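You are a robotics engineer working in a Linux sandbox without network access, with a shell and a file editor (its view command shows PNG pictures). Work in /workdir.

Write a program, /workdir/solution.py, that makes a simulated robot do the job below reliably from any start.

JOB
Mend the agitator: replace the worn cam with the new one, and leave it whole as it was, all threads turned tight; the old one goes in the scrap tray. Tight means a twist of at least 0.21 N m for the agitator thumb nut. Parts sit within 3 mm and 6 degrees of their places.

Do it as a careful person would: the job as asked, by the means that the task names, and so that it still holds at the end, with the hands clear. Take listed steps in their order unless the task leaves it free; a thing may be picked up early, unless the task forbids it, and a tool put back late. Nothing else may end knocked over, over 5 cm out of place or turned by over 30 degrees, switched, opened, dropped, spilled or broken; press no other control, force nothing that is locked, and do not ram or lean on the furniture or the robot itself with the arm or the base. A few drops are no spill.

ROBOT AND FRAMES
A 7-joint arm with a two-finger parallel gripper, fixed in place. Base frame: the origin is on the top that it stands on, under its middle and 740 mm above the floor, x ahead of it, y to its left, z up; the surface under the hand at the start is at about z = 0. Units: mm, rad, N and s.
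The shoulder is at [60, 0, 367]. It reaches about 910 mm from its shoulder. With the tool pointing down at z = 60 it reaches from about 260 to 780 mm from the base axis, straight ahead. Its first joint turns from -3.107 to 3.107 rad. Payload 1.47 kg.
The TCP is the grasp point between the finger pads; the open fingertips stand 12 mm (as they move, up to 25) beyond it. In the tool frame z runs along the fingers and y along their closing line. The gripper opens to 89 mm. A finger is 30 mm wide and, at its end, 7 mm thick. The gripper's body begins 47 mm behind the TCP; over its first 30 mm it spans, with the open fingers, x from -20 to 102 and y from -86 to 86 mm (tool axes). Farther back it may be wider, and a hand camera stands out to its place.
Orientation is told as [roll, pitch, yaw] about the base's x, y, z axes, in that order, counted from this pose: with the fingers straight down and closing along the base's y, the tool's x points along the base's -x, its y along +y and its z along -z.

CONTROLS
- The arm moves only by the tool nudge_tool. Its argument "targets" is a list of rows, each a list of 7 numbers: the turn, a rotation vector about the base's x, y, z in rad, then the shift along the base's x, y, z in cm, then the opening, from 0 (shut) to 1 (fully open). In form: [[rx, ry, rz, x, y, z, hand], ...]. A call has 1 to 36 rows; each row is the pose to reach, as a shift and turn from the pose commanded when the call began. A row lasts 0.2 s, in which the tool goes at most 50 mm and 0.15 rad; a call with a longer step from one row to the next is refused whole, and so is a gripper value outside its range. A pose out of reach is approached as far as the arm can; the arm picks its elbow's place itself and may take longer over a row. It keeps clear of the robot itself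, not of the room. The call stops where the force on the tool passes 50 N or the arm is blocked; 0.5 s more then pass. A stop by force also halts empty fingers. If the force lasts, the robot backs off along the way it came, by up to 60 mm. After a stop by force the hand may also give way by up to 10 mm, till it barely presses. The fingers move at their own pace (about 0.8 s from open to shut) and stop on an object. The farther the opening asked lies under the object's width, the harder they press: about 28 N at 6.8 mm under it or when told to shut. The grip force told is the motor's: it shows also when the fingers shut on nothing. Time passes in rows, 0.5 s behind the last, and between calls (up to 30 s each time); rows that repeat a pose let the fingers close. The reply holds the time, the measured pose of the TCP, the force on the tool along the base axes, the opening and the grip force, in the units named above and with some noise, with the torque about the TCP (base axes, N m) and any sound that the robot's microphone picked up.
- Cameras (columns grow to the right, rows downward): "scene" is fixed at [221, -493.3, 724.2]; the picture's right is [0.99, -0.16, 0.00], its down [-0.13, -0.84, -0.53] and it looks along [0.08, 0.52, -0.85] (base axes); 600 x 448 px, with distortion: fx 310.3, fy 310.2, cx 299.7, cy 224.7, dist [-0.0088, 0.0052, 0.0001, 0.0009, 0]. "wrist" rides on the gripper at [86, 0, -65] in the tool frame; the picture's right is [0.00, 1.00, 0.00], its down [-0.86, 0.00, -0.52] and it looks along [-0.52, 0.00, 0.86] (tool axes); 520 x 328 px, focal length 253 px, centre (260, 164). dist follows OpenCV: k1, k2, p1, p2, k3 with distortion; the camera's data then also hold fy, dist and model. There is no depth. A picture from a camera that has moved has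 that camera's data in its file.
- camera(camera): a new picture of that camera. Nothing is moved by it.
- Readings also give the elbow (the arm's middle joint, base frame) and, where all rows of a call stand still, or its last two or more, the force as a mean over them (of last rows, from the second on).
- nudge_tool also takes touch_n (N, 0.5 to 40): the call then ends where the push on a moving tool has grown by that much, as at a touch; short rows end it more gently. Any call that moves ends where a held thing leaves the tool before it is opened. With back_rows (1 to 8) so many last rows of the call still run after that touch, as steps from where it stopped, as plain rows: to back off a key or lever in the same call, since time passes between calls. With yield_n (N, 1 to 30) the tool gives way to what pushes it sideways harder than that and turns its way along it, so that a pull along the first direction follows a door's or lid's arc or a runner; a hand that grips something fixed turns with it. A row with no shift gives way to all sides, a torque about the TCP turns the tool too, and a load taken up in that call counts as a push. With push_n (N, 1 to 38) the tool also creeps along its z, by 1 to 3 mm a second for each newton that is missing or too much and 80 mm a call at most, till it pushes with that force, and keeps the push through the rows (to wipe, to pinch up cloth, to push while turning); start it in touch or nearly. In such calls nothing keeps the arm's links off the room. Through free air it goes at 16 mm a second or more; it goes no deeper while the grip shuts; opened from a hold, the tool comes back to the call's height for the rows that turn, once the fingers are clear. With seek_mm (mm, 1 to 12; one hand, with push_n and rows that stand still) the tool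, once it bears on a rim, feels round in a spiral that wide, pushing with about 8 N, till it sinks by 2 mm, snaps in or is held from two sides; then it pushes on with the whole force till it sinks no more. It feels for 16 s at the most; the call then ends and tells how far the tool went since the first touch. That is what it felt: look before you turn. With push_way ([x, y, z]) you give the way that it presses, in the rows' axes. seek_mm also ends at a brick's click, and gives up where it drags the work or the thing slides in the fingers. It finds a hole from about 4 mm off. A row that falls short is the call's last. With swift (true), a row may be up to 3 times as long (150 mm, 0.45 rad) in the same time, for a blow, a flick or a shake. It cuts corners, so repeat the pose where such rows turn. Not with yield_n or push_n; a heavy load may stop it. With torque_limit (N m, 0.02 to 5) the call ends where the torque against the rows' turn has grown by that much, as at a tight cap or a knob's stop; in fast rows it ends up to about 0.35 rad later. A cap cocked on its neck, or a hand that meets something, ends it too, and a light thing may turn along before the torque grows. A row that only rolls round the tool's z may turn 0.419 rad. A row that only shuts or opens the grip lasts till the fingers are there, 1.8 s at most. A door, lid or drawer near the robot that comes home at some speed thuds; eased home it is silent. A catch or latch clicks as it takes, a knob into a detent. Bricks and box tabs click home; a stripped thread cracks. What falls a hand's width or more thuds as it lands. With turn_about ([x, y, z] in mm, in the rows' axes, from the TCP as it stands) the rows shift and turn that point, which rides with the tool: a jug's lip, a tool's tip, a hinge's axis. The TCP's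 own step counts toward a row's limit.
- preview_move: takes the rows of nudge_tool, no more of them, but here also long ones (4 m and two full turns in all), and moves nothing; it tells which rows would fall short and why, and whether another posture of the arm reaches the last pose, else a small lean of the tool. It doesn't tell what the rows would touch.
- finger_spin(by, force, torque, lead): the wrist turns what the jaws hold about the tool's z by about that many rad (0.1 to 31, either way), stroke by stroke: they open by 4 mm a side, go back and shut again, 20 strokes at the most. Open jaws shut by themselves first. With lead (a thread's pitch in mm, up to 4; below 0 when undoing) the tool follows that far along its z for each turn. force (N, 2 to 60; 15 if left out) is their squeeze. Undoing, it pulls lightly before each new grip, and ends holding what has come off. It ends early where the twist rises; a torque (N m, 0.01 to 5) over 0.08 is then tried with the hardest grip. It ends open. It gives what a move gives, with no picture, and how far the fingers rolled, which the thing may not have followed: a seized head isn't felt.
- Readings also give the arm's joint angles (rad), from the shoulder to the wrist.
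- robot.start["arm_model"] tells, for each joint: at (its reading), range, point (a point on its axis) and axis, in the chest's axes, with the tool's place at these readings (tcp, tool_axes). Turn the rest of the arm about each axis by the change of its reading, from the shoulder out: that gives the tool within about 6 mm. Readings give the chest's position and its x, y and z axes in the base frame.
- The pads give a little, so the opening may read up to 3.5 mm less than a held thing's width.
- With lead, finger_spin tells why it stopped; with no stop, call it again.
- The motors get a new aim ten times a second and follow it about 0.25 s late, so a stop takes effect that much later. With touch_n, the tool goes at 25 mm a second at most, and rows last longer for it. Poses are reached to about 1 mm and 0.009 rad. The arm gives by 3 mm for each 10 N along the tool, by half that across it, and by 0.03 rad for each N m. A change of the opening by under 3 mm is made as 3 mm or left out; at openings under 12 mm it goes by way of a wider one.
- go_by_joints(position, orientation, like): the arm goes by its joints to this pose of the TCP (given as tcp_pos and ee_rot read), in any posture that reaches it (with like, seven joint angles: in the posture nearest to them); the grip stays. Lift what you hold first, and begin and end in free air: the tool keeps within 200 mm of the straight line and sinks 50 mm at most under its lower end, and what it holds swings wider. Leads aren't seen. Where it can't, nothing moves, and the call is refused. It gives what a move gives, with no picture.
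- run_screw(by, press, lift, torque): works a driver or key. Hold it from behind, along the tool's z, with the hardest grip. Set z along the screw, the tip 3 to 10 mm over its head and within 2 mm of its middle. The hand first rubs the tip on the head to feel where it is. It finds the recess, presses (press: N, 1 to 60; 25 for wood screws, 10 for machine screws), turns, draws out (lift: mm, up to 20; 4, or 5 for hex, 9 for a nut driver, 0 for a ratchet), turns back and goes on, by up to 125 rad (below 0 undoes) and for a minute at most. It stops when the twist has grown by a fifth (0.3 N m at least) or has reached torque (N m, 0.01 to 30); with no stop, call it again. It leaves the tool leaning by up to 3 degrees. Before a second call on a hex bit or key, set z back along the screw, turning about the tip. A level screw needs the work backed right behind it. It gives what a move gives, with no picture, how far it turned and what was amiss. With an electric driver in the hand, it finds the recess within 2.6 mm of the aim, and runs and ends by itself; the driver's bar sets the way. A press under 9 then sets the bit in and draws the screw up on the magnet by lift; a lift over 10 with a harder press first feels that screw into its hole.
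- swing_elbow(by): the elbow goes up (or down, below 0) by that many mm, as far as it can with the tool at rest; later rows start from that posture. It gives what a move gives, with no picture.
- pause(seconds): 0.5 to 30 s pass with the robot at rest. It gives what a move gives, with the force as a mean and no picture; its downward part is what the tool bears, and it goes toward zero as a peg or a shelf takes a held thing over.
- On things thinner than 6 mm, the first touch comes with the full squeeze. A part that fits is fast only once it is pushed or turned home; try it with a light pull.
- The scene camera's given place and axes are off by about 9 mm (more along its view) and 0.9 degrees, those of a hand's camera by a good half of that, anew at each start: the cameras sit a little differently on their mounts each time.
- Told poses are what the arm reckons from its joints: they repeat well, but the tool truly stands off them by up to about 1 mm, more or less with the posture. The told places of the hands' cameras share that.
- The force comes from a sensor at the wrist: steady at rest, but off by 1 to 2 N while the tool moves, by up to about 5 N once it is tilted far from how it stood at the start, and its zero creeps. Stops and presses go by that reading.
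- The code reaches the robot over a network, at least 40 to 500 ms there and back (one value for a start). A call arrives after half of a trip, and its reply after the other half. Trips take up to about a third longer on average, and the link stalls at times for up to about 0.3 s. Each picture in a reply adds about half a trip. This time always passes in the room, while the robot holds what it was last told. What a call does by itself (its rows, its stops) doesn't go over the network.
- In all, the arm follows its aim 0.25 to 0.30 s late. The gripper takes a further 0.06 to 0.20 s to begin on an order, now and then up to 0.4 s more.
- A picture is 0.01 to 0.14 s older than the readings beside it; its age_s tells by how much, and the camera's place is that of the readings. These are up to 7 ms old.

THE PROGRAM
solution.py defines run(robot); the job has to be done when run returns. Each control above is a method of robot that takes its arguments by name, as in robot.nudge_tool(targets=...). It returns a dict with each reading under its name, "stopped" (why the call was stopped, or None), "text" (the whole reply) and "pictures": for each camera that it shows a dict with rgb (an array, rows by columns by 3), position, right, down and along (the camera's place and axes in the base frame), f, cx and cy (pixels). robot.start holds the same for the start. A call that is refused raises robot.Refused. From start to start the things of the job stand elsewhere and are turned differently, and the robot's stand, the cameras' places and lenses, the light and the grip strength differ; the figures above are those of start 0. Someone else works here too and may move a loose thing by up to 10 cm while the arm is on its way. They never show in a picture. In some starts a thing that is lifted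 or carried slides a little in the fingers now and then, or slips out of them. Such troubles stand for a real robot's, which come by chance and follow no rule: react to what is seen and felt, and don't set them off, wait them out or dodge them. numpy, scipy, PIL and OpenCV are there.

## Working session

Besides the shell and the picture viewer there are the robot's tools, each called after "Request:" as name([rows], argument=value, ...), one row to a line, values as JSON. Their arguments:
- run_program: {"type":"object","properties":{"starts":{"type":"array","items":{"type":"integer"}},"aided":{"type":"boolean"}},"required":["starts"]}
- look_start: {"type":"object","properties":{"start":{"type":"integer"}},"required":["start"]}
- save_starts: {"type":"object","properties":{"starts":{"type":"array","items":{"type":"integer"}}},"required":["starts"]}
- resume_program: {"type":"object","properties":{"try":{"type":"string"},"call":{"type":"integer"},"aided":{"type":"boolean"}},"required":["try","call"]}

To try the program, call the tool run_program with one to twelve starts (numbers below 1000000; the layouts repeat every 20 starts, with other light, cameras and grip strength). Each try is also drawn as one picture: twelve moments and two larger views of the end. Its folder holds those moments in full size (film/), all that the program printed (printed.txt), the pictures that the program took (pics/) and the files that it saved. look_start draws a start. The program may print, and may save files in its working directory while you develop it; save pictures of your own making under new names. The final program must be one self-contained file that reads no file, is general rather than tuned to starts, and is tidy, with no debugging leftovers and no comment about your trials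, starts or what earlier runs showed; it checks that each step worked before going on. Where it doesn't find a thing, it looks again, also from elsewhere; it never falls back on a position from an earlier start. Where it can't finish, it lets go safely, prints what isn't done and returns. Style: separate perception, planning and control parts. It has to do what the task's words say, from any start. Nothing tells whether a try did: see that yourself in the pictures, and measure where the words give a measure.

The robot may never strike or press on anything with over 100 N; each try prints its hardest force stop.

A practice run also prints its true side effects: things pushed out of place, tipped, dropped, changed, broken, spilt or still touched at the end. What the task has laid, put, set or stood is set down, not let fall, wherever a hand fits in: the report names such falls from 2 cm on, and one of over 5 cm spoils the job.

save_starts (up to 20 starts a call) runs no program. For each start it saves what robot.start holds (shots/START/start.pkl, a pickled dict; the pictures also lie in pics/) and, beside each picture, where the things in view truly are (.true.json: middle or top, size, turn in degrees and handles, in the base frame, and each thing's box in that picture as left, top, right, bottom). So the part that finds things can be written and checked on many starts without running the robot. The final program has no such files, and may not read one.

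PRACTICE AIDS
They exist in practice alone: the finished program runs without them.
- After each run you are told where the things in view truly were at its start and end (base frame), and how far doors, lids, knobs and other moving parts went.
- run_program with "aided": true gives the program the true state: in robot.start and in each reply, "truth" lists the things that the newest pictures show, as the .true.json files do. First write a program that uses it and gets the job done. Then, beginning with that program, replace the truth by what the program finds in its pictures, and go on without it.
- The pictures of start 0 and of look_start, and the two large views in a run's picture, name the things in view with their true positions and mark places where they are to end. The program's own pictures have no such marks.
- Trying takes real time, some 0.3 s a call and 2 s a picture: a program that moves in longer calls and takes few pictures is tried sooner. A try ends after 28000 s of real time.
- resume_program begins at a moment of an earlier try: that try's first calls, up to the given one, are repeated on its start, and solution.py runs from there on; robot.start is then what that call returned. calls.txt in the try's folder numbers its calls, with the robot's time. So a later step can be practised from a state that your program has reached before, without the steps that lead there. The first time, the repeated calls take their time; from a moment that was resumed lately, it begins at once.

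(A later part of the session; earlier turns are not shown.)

View /workdir/dev/m_s0.png

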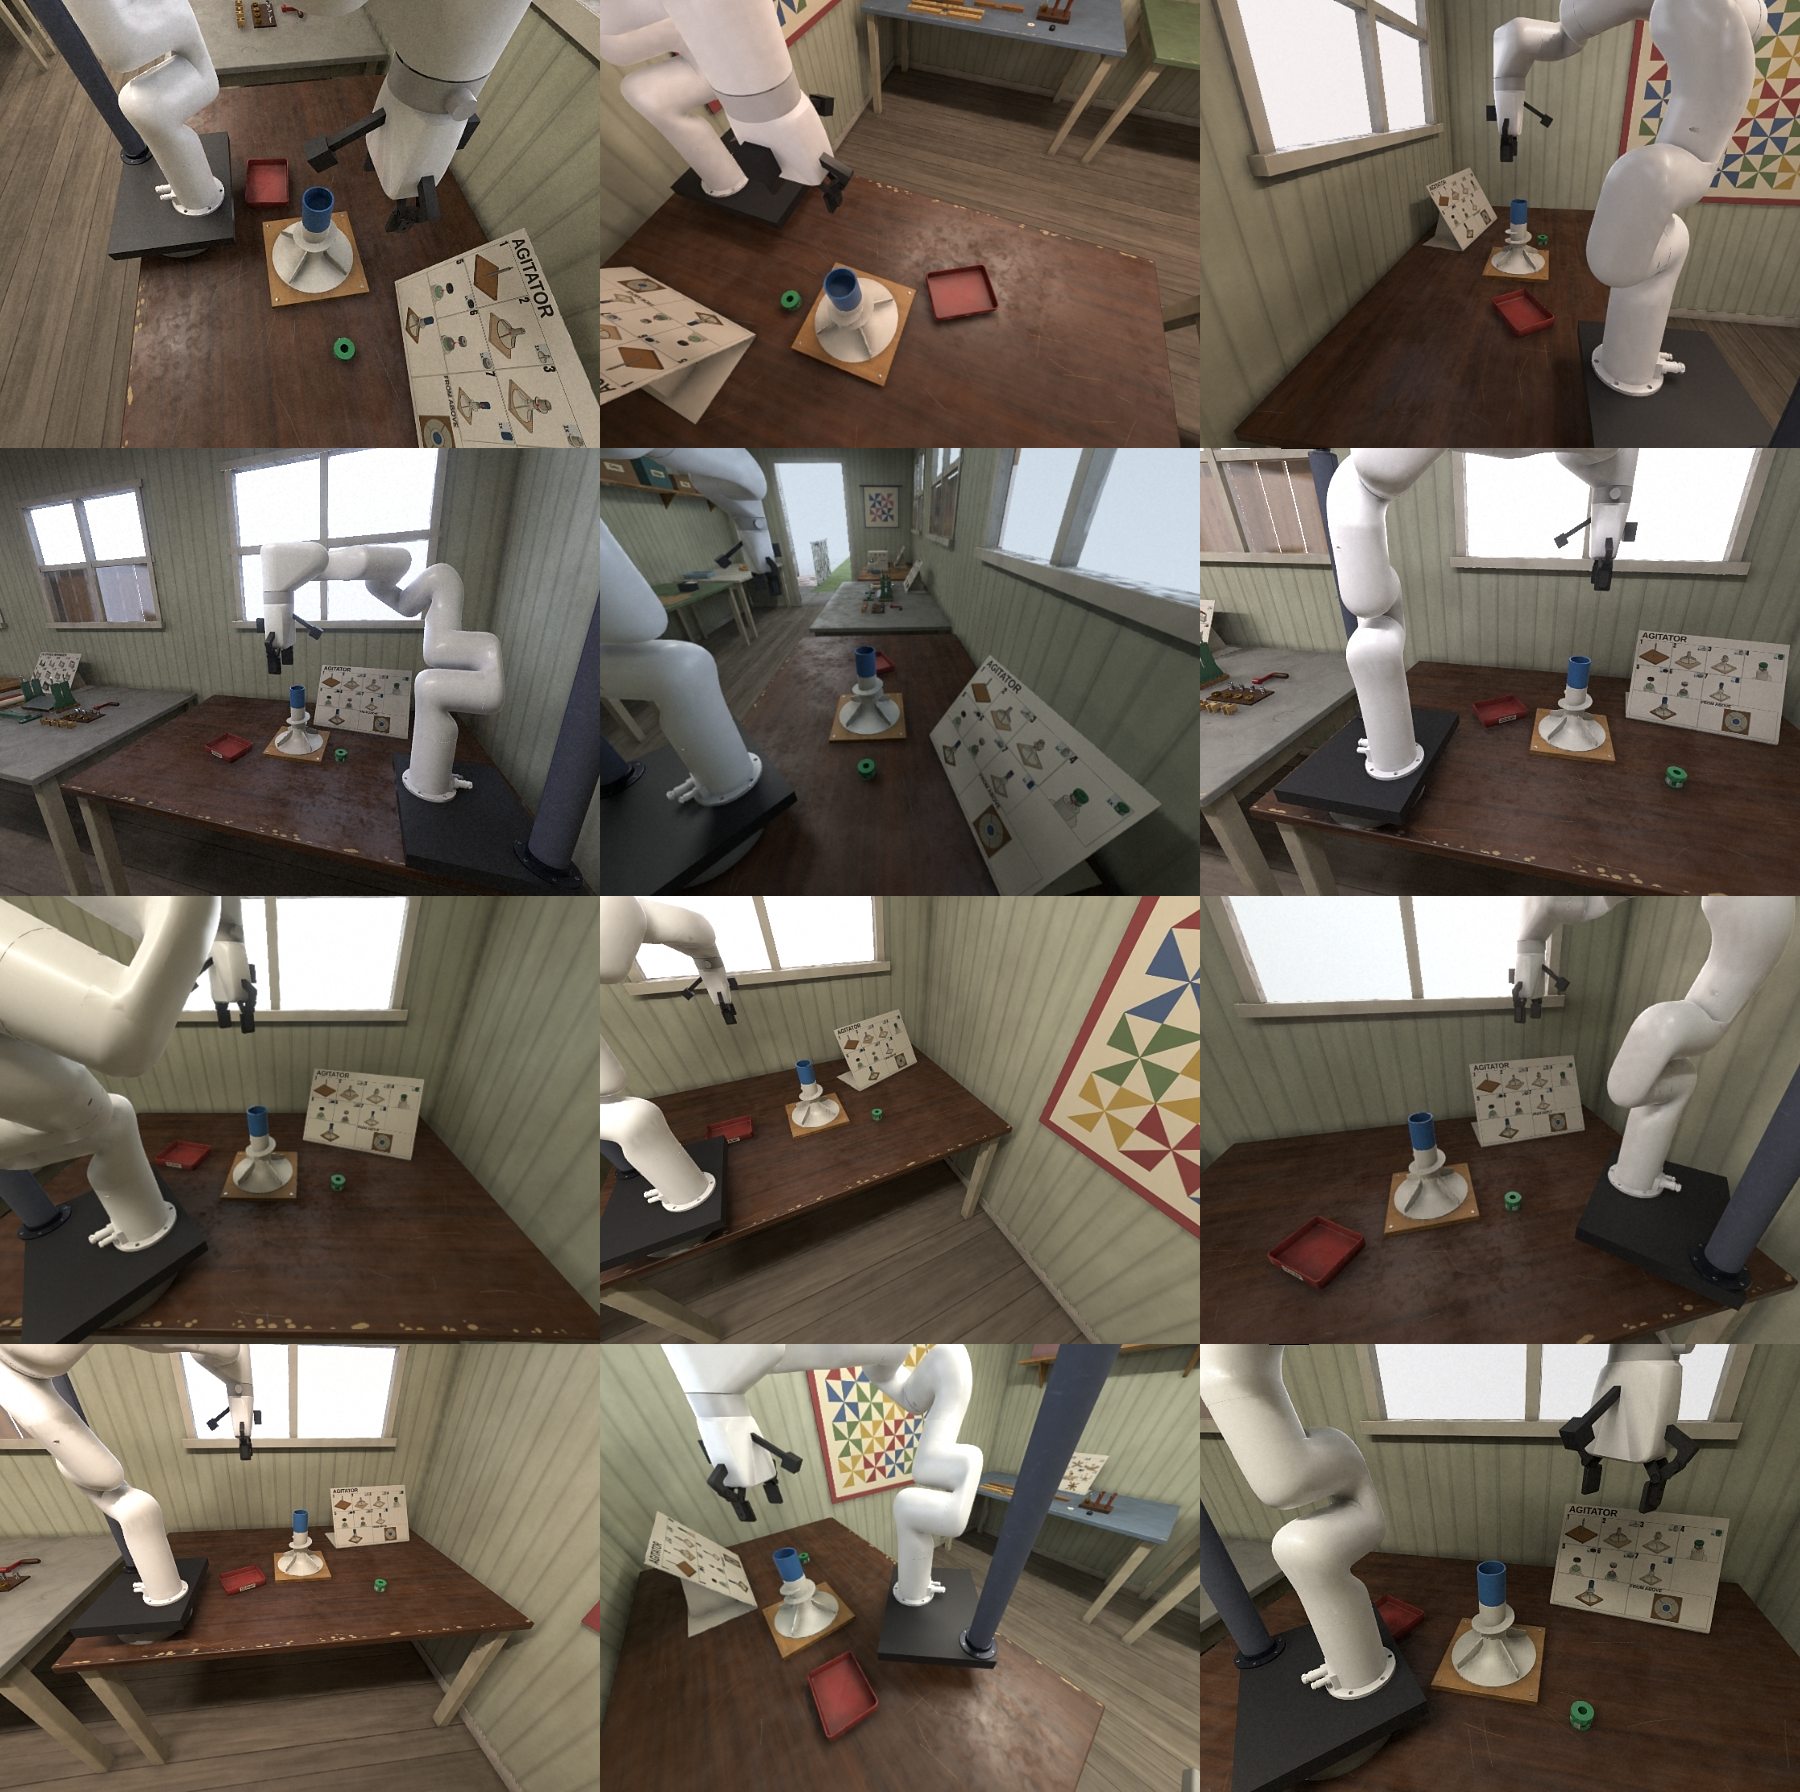

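View /workdir/dev/m_s1.png

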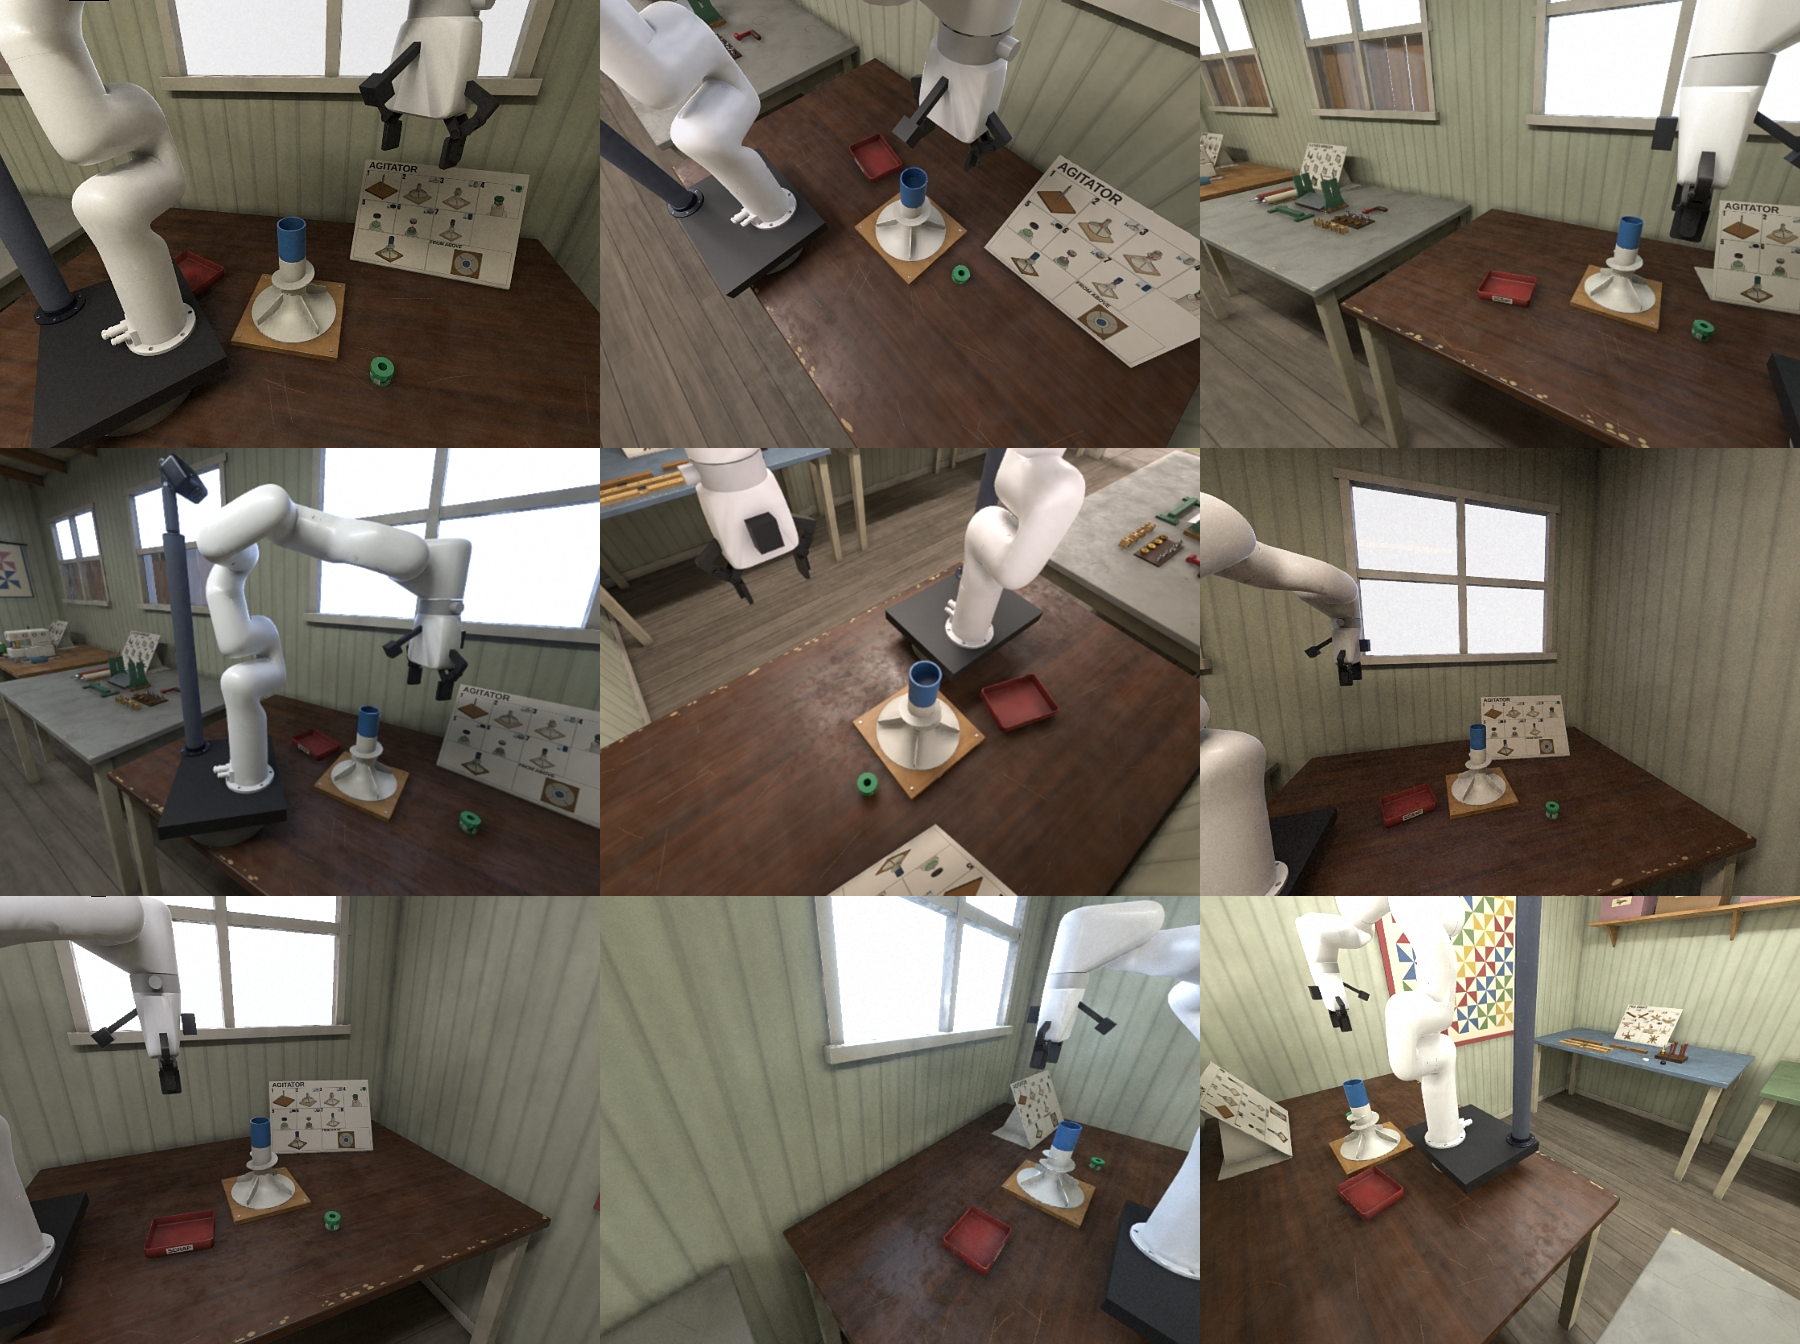

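View /workdir/dev/m_w.png

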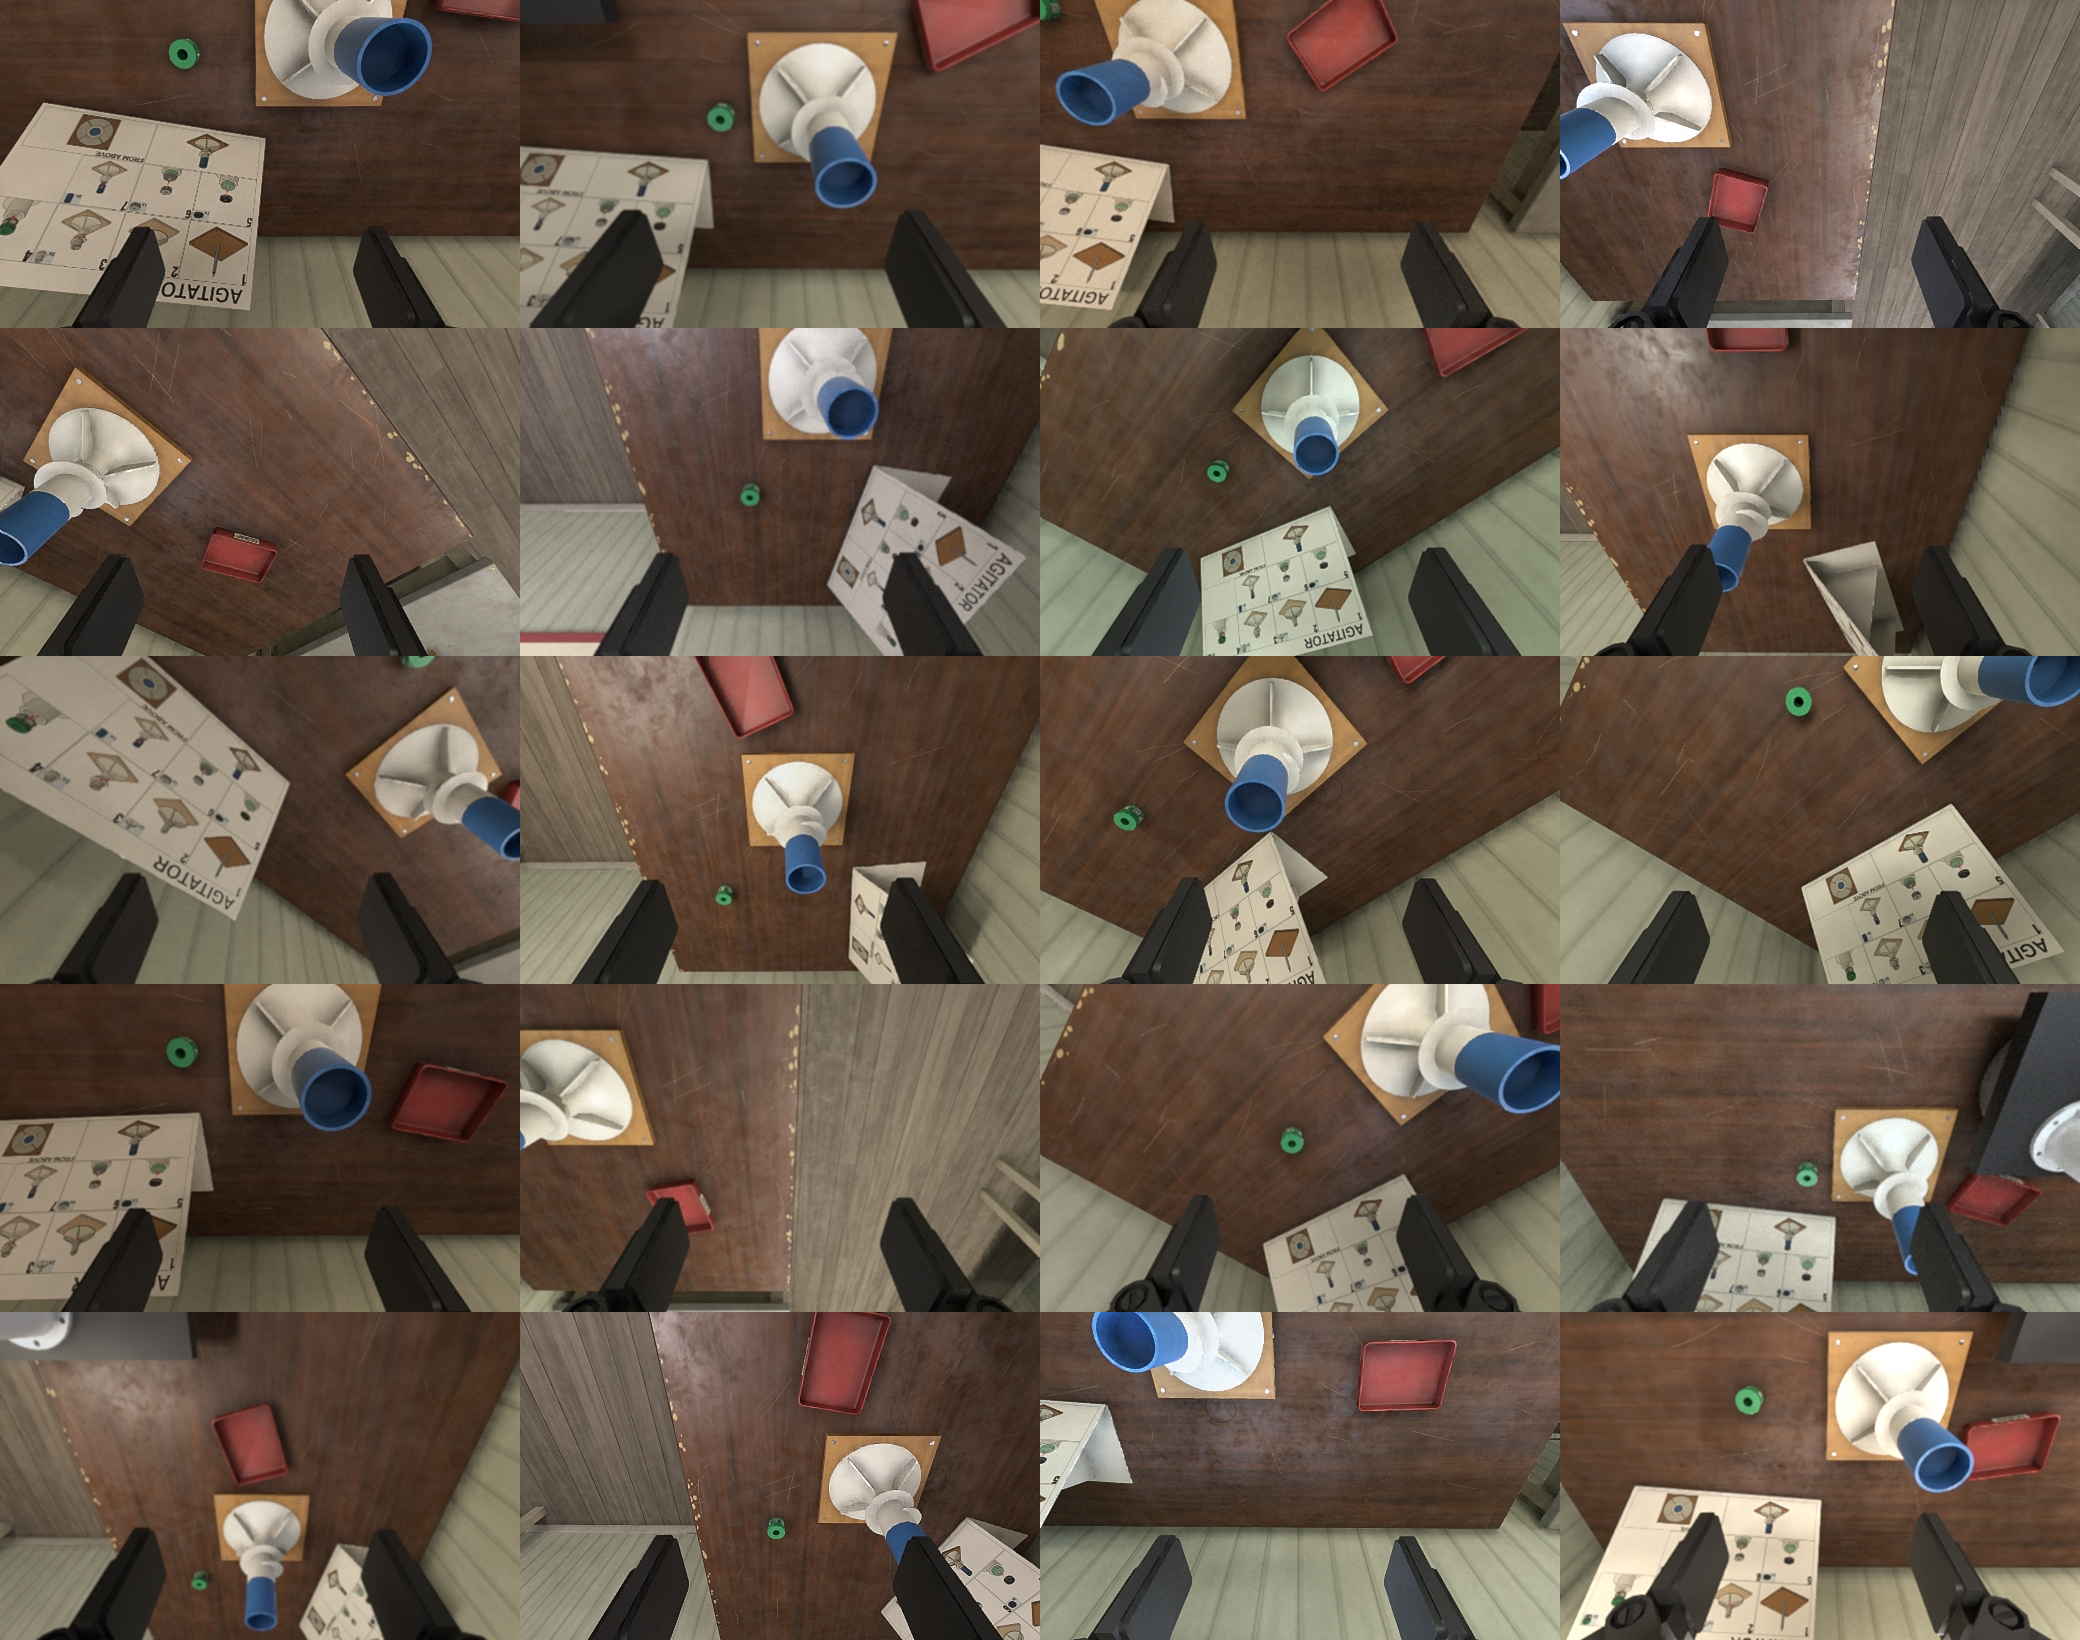

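```bash
cd /workdir && cat > dev/mounts.py <<'E'
import pickle,numpy as np
from scipy.spatial.transform import Rotation as Ro
np.set_printoptions(precision=3,suppress=True,linewidth=200)
for s in range(20):
    d=pickle.load(open(f'shots/{s}/start.pkl','rb'))
    R=Ro.from_euler('xyz',d['ee_rot']).as_matrix()@np.diag([-1,1,-1.])
    w=d['pictures']['wrist']
    print(s,R.T@(w['position']-d['tcp_pos']),R.T@w['along'],R.T@w['right'],[k for k in w], d['pictures']['scene'].get('model'),d['pictures']['scene'].get('dist'))
E
python3 dev/mounts.py
cat > dev/lib0.py <<'E'
import numpy as np, cv2, pickle
from scipy.spatial.transform import Rotation as Ro
np.set_printoptions(precision=2,suppress=True,linewidth=200)
R0=np.diag([-1.,1.,-1.])
def Rz(a): return Ro.from_rotvec([0,0,a]).as_matrix()
def down(yaw): return Rz(yaw)@R0
class Arm:
    def __init__(s,robot):
        s.r=robot; s.last=robot.start; s.hand=min(1,robot.start['grip_width']/89.); s.n=0
        if robot.start['grasp_force']>5: s.hand=0.
        s.shots=[]
    @property
    def p(s): return np.array(s.last['tcp_pos'],float)
    @property
    def R(s): return Ro.from_euler('xyz',s.last['ee_rot']).as_matrix()@R0
    def log(s,tag):
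        l=s.last
        print(tag,'t',l['time'],'p',l['tcp_pos'],'r',l['ee_rot'],'F',l['force'],'M',l['moment'],'w',l['grip_width'],l['grasp_force'],'STOP' ,l['stopped'],'q',l['joint angles'])
        extra=[x for x in l['text'].split('\n') if x.split(':')[0] not in ('time','tcp_pos','ee_rot','force','moment','grip_width','grasp_force','joint angles','elbow','chest position','chest axes')]
        if extra: print('     ',extra)
    def move(s,p=None,R=None,hand=None,step=40.,rstep=.13,hold=0,tag='',**kw):
        p=s.p if p is None else np.array(p,float); R=s.R if R is None else R
        if hand is not None: s.hand=hand
        d=p-s.p; rv=Ro.from_matrix(R@s.R.T).as_rotvec()
        n=int(max(1,np.ceil(np.linalg.norm(d)/step),np.ceil(np.linalg.norm(rv)/rstep)))
        rows=[[*(rv*k/n),*(d*k/n/10),s.hand] for k in range(1,n+1)]
        rows+=[rows[-1]]*hold
        s.last=s.r.nudge_tool(targets=[[float(x) for x in r] for r in rows],**kw); s.log('move '+tag)
        return s.last
    def rel(s,d=(0,0,0),rv=(0,0,0),hand=None,step=40.,rstep=.13,hold=0,tag='',**kw):
        if hand is not None: s.hand=hand
        d=np.array(d,float); rv=np.array(rv,float)
        n=int(max(1,np.ceil(np.linalg.norm(d)/step),np.ceil(np.linalg.norm(rv)/rstep)))
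        rows=[[*(rv*k/n),*(d*k/n/10),s.hand] for k in range(1,n+1)]
        rows+=[rows[-1]]*hold
        s.last=s.r.nudge_tool(targets=[[float(x) for x in r] for r in rows],**kw); s.log('rel '+tag)
        return s.last
    def shot(s,tag,cam='wrist'):
        r=s.r.camera(camera=cam)
        pic=r['pictures'][cam]
        pickle.dump({'pic':pic,'last':{k:v for k,v in s.last.items() if k!='pictures'},'reply':{k:v for k,v in r.items() if k!='pictures'}},open(f'{tag}.pkl','wb'))
        cv2.imwrite(f'{tag}.png',cv2.resize(pic['rgb'][...,::-1],None,fx=2,fy=2,interpolation=cv2.INTER_CUBIC))
        return r
    def mount(s):
        w=s.r.camera(camera='wrist')['pictures']['wrist']
        s.cp=s.R.T@(w['position']-s.p); s.ca=s.R.T@w['along']
    def view(s,target,R,dist):
        return np.array(target)-R@s.ca*dist-R@s.cp
def truth(r):
    t=r['truth']
    if isinstance(t,dict): t=t.get('things',t)
    return {x['name']:x for x in t}
E
cat dev/lib0.py > solution.py; cat >> solution.py <<'E'
def run(robot):
    a=Arm(robot); print(robot.start['truth'])
    a.mount()
    r=a.rel((0,0,10)); print(r.keys(), r['pictures'].keys()); print(r['text'])
    r=a.shot('a'); print(r.keys()); print(r['text'])
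    R=down(np.radians(-10))
    ex=Rz(np.radians(-10))@[1,0,0]; ey=Rz(np.radians(-10))@[0,1,0]
    c=np.array([545,-478,135.])
    k=0
    for up in (50,):
        for side in (130,0,-130):
            t=c+ey*side+up*(0.5*ex+np.array([0,0,.86]))
            p=a.view(t,R,200)
            a.move(p,R); a.shot(f'leaf{k}'); k+=1
    a.move([342,-390,330],down(0))
    for k,y in enumerate((0,-0.8,-1.6)):
        R=down(y)
        a.move([342,-390,100],R); a.move([342,-390,60],R); a.shot(f'cam{k}')
        a.move([342,-390,100],R)
E
```

```text
0 [ 87.2   0.1 -64.8] [-0.517  0.     0.856] [0.002 1.    0.001] ['position', 'right', 'down', 'along', 'f', 'cx', 'cy', 'age_s', 'rgb'] radial [-0.009  0.005  0.     0.001  0.   ]
1 [ 88.493   0.336 -64.536] [-0.518  0.001  0.855] [ 0.001  1.    -0.001] ['position', 'right', 'down', 'along', 'f', 'cx', 'cy', 'age_s', 'rgb'] radial [-0.009  0.005  0.     0.001  0.   ]
2 [ 86.9     0.331 -65.499] [-0.516 -0.001  0.857] [0.    1.    0.001] ['position', 'right', 'down', 'along', 'f', 'cx', 'cy', 'age_s', 'rgb'] radial [-0.009  0.005  0.     0.001  0.   ]
3 [ 87.1   0.3 -65.3] [-0.518 -0.001  0.856] [-0.001  1.     0.   ] ['position', 'right', 'down', 'along', 'f', 'cx', 'cy', 'age_s', 'rgb'] radial [-0.009  0.005  0.     0.001  0.   ]
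4 [ 87.402   0.25  -65.3  ] [-0.517  0.     0.856] [ 0.  1. -0.] ['position', 'right', 'down', 'along', 'f', 'cx', 'cy', 'age_s', 'rgb'] radial [-0.009  0.005  0.     0.001  0.   ]
5 [ 87.2     0.37  -65.201] [-0.517  0.001  0.856] [-0.     1.    -0.002] ['position', 'right', 'down', 'along', 'f', 'cx', 'cy', 'age_s', 'rgb'] radial [-0.009  0.005  0.     0.001  0.   ]
6 [ 86.97    0.53  -65.073] [-0.516 -0.002  0.856] [-0.     1.     0.003] ['position', 'right', 'down', 'along', 'f', 'cx', 'cy', 'age_s', 'rgb'] radial [-0.009  0.005  0.     0.001  0.   ]
7 [ 87.    0.3 -65.1] [-0.517  0.001  0.856] [-0.002  1.    -0.002] ['position', 'right', 'down', 'along', 'f', 'cx', 'cy', 'age_s', 'rgb'] radial [-0.009  0.005  0.     0.001  0.   ]
8 [ 87.2   0.5 -65.2] [-0.518 -0.002  0.856] [-0.002  1.     0.001] ['position', 'right', 'down', 'along', 'f', 'cx', 'cy', 'age_s', 'rgb'] radial [-0.009  0.005  0.     0.001  0.   ]
9 [ 87.3   0.1 -65.3] [-0.517 -0.001  0.856] [0.    1.    0.001] ['position', 'right', 'down', 'along', 'f', 'cx', 'cy', 'age_s', 'rgb'] radial [-0.009  0.005  0.     0.001  0.   ]
10 [ 87.201   0.096 -65.   ] [-0.517 -0.001  0.856] [0.001 1.    0.002] ['position', 'right', 'down', 'along', 'f', 'cx', 'cy', 'age_s', 'rgb'] radial [-0.009  0.005  0.     0.001  0.   ]
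11 [ 86.899   0.474 -65.1  ] [-0.516 -0.003  0.857] [-0.002  1.     0.003] ['position', 'right', 'down', 'along', 'f', 'cx', 'cy', 'age_s', 'rgb'] radial [-0.009  0.005  0.     0.001  0.   ]
12 [ 86.971   0.695 -65.276] [-0.516  0.001  0.856] [ 0.001  1.    -0.001] ['position', 'right', 'down', 'along', 'f', 'cx', 'cy', 'age_s', 'rgb'] radial [-0.009  0.005  0.     0.001  0.   ]
13 [ 87.      0.235 -65.   ] [-0.517 -0.003  0.856] [-0.003  1.     0.001] ['position', 'right', 'down', 'along', 'f', 'cx', 'cy', 'age_s', 'rgb'] radial [-0.009  0.005  0.     0.001  0.   ]
14 [ 87.13    0.2   -64.926] [-0.518  0.001  0.855] [ 0.002  1.    -0.   ] ['position', 'right', 'down', 'along', 'f', 'cx', 'cy', 'age_s', 'rgb'] radial [-0.009  0.005  0.     0.001  0.   ]
15 [ 87.2     0.174 -65.2  ] [-0.518 -0.     0.855] [-0.002  1.    -0.001] ['position', 'right', 'down', 'along', 'f', 'cx', 'cy', 'age_s', 'rgb'] radial [-0.009  0.005  0.     0.001  0.   ]
16 [ 87.2   0.3 -65.2] [-0.517 -0.     0.856] [-0.  1.  0.] ['position', 'right', 'down', 'along', 'f', 'cx', 'cy', 'age_s', 'rgb'] radial [-0.009  0.005  0.     0.001  0.   ]
17 [ 87.4   0.2 -65.2] [-0.516 -0.001  0.857] [-0.002  1.     0.   ] ['position', 'right', 'down', 'along', 'f', 'cx', 'cy', 'age_s', 'rgb'] radial [-0.009  0.005  0.     0.001  0.   ]
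18 [ 87.1   0.3 -65. ] [-0.518  0.     0.855] [0.002 1.    0.001] ['position', 'right', 'down', 'along', 'f', 'cx', 'cy', 'age_s', 'rgb'] radial [-0.009  0.005  0.     0.001  0.   ]
19 [ 87.3     0.031 -65.3  ] [-0.517 -0.     0.856] [0.001 1.    0.001] ['position', 'right', 'down', 'along', 'f', 'cx', 'cy', 'age_s', 'rgb'] radial [-0.009  0.005  0.     0.001  0.   ]
```

Request:
run_program(starts=[0], aided=true)

```text
start 0: the program ran to its end; ended at 22 s after 22 calls; force stops 0; side effects: none; picture: runs/003_start0/film.png
truly, at the start (base frame, mm): agitator base middle [318.0, -160.0, 86.0], turned -90.0 degrees; agitator auger middle [318.0, -160.0, 131.0], turned -90.0 degrees; new cam middle [342.0, -390.0, 17.0], turned 63.0 degrees; softener cup middle [318.0, -160.0, 214.0], turned -90.0 degrees; scrap top [231.0, 85.0, 4.0], turned -97.0 degrees; leaflet middle [560.0, -480.0, 133.0], turned -100.0 degrees
truly, at the end (base frame, mm): agitator base middle [318.0, -160.0, 86.0], turned -90.0 degrees; agitator auger middle [318.0, -160.0, 131.0], turned -90.0 degrees; new cam middle [342.0, -390.0, 17.0], turned 63.0 degrees; softener cup middle [318.0, -160.0, 214.0], turned -90.0 degrees; scrap top [231.0, 85.0, 4.0], turned -97.0 degrees; leaflet middle [560.0, -480.0, 133.0], turned -100.0 degrees
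 0.0 rad)', "joints allow a turn about the tool's z of: [0.524, -5.585]"]
move  t 8.1 p [342.1, -389.5, 330.0] r [-0.009, 0.0, 0.006] F [0.7, 0.4, 0.6] M [-0.04, 0.12, 0.01] w 88.9 0.1 STOP None q [-0.908, 0.031, -0.035, 1.997, -0.003, 1.107, 2.196]
      ["joints allow a turn about the tool's z of: [0.873, -5.236]"]
move  t 9.9 p [342.9, -391.0, 100.2] r [0.0, 0.0, -0.005] F [0.3, -0.1, 0.6] M [0.0, 0.04, 0.0] w 88.9 0.1 STOP None q [-0.942, 0.443, -0.002, 2.192, 0.002, 0.504, 2.203]
      ["joints allow a turn about the tool's z of: [1.571, -5.934]"]
move  t 10.9 p [341.6, -389.2, 60.3] r [0.002, 0.002, 0.004] F [0.2, 0.2, 0.5] M [-0.03, 0.02, 0.0] w 88.9 0.0 STOP None q [-0.937, 0.546, -0.007, 2.183, 0.01, 0.414, 2.187]
      ["joints allow a turn about the tool's z of: [1.571, -5.934]"]
move  t 11.8 p [341.8, -390.0, 100.2] r [0.002, 0.0, 0.002] F [0.0, -0.1, 0.2] M [0.02, 0.0, 0.0] w 88.9 0.1 STOP None q [-0.927, 0.44, -0.017, 2.197, 0.016, 0.506, 2.183]
      ["joints allow a turn about the tool's z of: [1.571, -5.934]"]
move  t 13.8 p [342.6, -390.8, 100.0] r [0.003, 0.0, -0.803] F [0.3, -0.1, 0.2] M [-0.01, 0.04, 0.0] w 88.9 0.1 STOP None q [-0.773, 0.45, -0.166, 2.192, 0.154, 0.51, 2.887]
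      ["joints allow a turn about the tool's z of: [0.698, -6.283]"]
move  t 14.8 p [341.9, -389.8, 59.4] r [-0.004, -0.002, -0.801] F [0.4, -0.1, 0.2] M [0.0, 0.06, 0.0] w 88.9 0.0 STOP None q [-0.778, 0.555, -0.148, 2.182, 0.19, 0.414, 2.862]
      ["joints allow a turn about the tool's z of: [0.873, -6.283]"]
move  t 15.9 p [341.5, -388.7, 99.8] r [-0.004, -0.001, -0.799] F [0.0, 0.0, 0.3] M [0.0, 0.0, 0.0] w 88.9 0.2 STOP None q [-0.744, 0.445, -0.19, 2.203, 0.166, 0.503, 2.88]
      ["joints allow a turn about the tool's z of: [0.698, -6.283]"]
move  t 18.7 p [340.9, -391.6, 100.3] r [0.009, 0.002, -1.599] F [0.1, 0.1, 0.3] M [-0.01, 0.02, -0.01] w 88.9 0.1 STOP None q [0.127, 0.927, -1.134, 2.107, 1.14, 0.934, 3.051]
      ["joints allow a turn about the tool's z of: [0.0, -6.283]"]
move  t 20.4 p [343.5, -388.9, 60.9] r [0.0, 0.002, -1.599] F [0.2, 0.0, 0.0] M [0.0, 0.01, 0.0] w 88.9 0.2 STOP None q [0.075, 0.991, -1.038, 2.08, 1.211, 0.881, 3.028]
      ["joints allow a turn about the tool's z of: [0.0, -6.283]"]
move  t 22.1 p [342.1, -390.5, 99.0] r [-0.003, -0.004, -1.608] F [0.2, 0.2, 0.3] M [-0.03, 0.02, -0.01] w 88.9 0.0 STOP None q [0.147, 0.956, -1.152, 2.103, 1.154, 0.949, 3.061]
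      ["joints allow a turn about the tool's z of: [0.0, -6.283]"]
```

```bash
cd /workdir/runs/003_start0 && ls . pics; head -c 3500 printed.txt; cat calls.txt | head; cat > /workdir/dev/mont.py <<'E'
import sys,cv2,numpy as np
out=sys.argv[1];c=int(sys.argv[2]);sc=float(sys.argv[3]);fs=sys.argv[4:]
L=[cv2.imread(f) for f in fs]
h,w=L[0].shape[:2]
L=[cv2.resize(x,(int(w*sc),int(h*sc)),interpolation=cv2.INTER_CUBIC if sc>1 else cv2.INTER_AREA) for x in L]
for x,f in zip(L,fs): cv2.putText(x,'/'.join(f.split('/')[-3:])[-36:],(3,12),0,.4,(0,255,255),1)
while len(L)%c: L.append(L[0]*0)
cv2.imwrite(out,np.vstack([np.hstack(L[i:i+c]) for i in range(0,len(L),c)]))
E
python3 -c "
import cv2,numpy as np
cv2.imwrite('/workdir/dev/v.png',np.vstack([cv2.imread(f'leaf{k}.png')[::-1,::-1] for k in range(3)]))"
python3 /workdir/dev/mont.py /workdir/dev/v2.png 2 0.8 cam?.png
```

```text
.:
a.pkl
a.png
calls.txt
cam0.pkl
cam0.png
cam1.pkl
cam1.png
cam2.pkl
cam2.png
film
film.png
leaf0.pkl
leaf0.png
leaf1.pkl
leaf1.png
leaf2.pkl
leaf2.png
pics
printed.txt
solution.py

pics:
000_scene.json
000_scene.png
000_wrist.json
000_wrist.png
001_wrist.json
001_wrist.png
003_wrist.json
003_wrist.png
005_wrist.json
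005_wrist.png
007_wrist.json
007_wrist.png
010_wrist.json
010_wrist.png
015_wrist.json
015_wrist.png
019_wrist.json
019_wrist.png
024_wrist.json
024_wrist.png
[{'name': 'agitator base', 'centre': [318.0, -160.0, 86.0], 'size': [200.0, 190.0, 140.0], 'yaw': -90.0, 'tilt': 0, 'foot_top_z': [16.0, 156.0]}, {'name': 'agitator auger', 'centre': [318.0, -160.0, 131.0], 'size': [96.0, 96.0, 90.0], 'yaw': -90.0, 'tilt': 0, 'foot_top_z': [86.0, 176.0]}, {'name': 'new cam', 'centre': [342.0, -390.0, 17.0], 'size': [44.0, 42.0, 34.0], 'yaw': 63.0, 'tilt': 0, 'foot_top_z': [0.0, 34.0]}, {'name': 'softener cup', 'centre': [318.0, -160.0, 214.0], 'size': [58.0, 58.0, 76.0], 'yaw': -90.0, 'tilt': 0, 'foot_top_z': [176.0, 252.0]}, {'name': 'scrap', 'top': [231.0, 85.0, 4.0], 'size': [154.0, 114.0], 'yaw': -97.0}, {'name': 'leaflet', 'centre': [560.0, -480.0, 133.0], 'size': [420.0, 193.0, 265.0], 'yaw': -100.0, 'tilt': 0, 'foot_top_z': [0.0, 265.0]}]
rel  t 0.9 p [376.8, -267.8, 411.9] r [0.0, 0.0, 0.0] F [0.2, 0.2, 0.1] M [-0.04, 0.01, 0.0] w 88.9 0.0 STOP None q [-0.812, -0.218, 0.098, 2.028, 0.023, 1.332, 2.421]
      ["joints allow a turn about the tool's z of: [0.698, -5.585]"]
dict_keys(['stopped', 'text', 'time', 'tcp_pos', 'ee_rot', 'force', 'moment', 'grip_width', 'grasp_force', 'joint angles', 'elbow', "joints allow a turn about the tool's z of", 'chest position', 'chest axes', 'truth', 'pictures']) dict_keys([])
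time: 0.9
tcp_pos: [376.8, -267.8, 411.9]
ee_rot: [0.0, 0.0, 0.0]
force: [0.2, 0.2, 0.1]
moment: [-0.04, 0.01, 0.0]
grip_width: 88.9
grasp_force: 0.0
joint angles: [-0.812, -0.218, 0.098, 2.028, 0.023, 1.332, 2.421]
elbow: [55.0, 13.0, 664.1]
joints allow a turn about the tool's z of: [0.698, -5.585]
chest position: [0.0, -0.1, 366.9]
chest axes: [[1.0, 0.0, 0.0], [0.0, 1.0, 0.0], [0.0, 0.0, 1.0]]
dict_keys(['stopped', 'text', 'taken', 'truth', 'pictures'])
taken
move  t 3.0 p [576.8, -352.6, 284.5] r [0.002, 0.0, -0.176] F [0.3, 0.1, 0.0] M [-0.03, 0.03, 0.0] w 88.9 0.1 STOP None q [-0.675, 0.576, 0.106, 1.374, -0.061, 1.197, 2.754]
      ["joints allow a turn about the tool's z of: [0.349, -6.283]"]
move  t 4.5 p [553.4, -479.3, 284.5] r [0.003, -0.004, -0.173] F [0.4, 0.3, 0.2] M [-0.06, 0.06, 0.0] w 88.9 0.0 STOP None q [-0.815, 0.895, 0.094, 0.838, -0.07, 1.41, 2.571]
      ["joints allow a turn about the tool's z of: [0.524, -5.76]"]
move  t 5.7 p [546.1, -509.6, 283.5] r [0.0, -0.004, -0.175] F [0.0, 0.2, 0.1] M [-0.03, 0.0, 0.0] w 88.9 0.0 STOP None q [-0.82, 1.176, 0.07, 0.333, -0.063, 1.63, 2.519]
      ['out of reach, approached as far as the arm can: row 2 (row 2: the arm is stretched; short by 34.0 mm and 0.0 rad)', "joints allow a turn about the tool's z of: [0.524, -5.585]"]
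move  t 8.1 p [342.1, -389.5, 330.0] r [-0.009, 0.0, 0.006] F [0.7, 0.4, 0.6] M [-0.04, 0.12, 0.01] w 88.9 0.1 STOP None q [-0.908, 0.031, -0.035, 1.997, -0.003, 1.107, 2.196]
      ["joints allow a turn about the tool's z of: [0.873, -5.236]"]
move  t 9.9 p [342.9, -391.0, 100.2] r [0.0, 0.0, -0.005] F [0.3, -0.1, 0.6] M [0.0, 0.04, 0.0] w 88.9 0.1 STOP None q [-0.942, 0.443, -0.002, 2.192, 0.002, 0.504, 2.203]
      ["joints allow a turn about the tool's z of: [1.571, -5.934]"]
move  t 10.9 p [341.6, -389.2, 60.3] r [0.002, 0.002, 0.004] F [0.2, 0.2, 0.5] M [-0.03, 0.02, 0.0] w 88.9 0.0 STOP None q [-0.937, 0.546, -0.007, 2.183, 0.01, 0.414, 2.187]
      ["joints allow a turn about the tool's z of: [1.571, -5.934]"]
move  t 11.8 p [341.8, -390.0, 100.2] r [0.002, 0.0, 0.002] F [0.0, -0.1, 0.2] M [0.02, 0.0, 0.0] w 88.9 0.1 STOP None q [-0.927, 0.44, -0.017, 2.197, 0.016, 0.506, 2.183]
      ["joints al1 0.1 s camera
2 0.9 s nudge_tool
3 0.9 s camera
4 3.0 s nudge_tool
5 3.0 s camera
6 4.5 s nudge_tool
7 4.5 s camera
8 5.7 s nudge_tool
9 5.8 s camera
10 8.1 s nudge_tool
```

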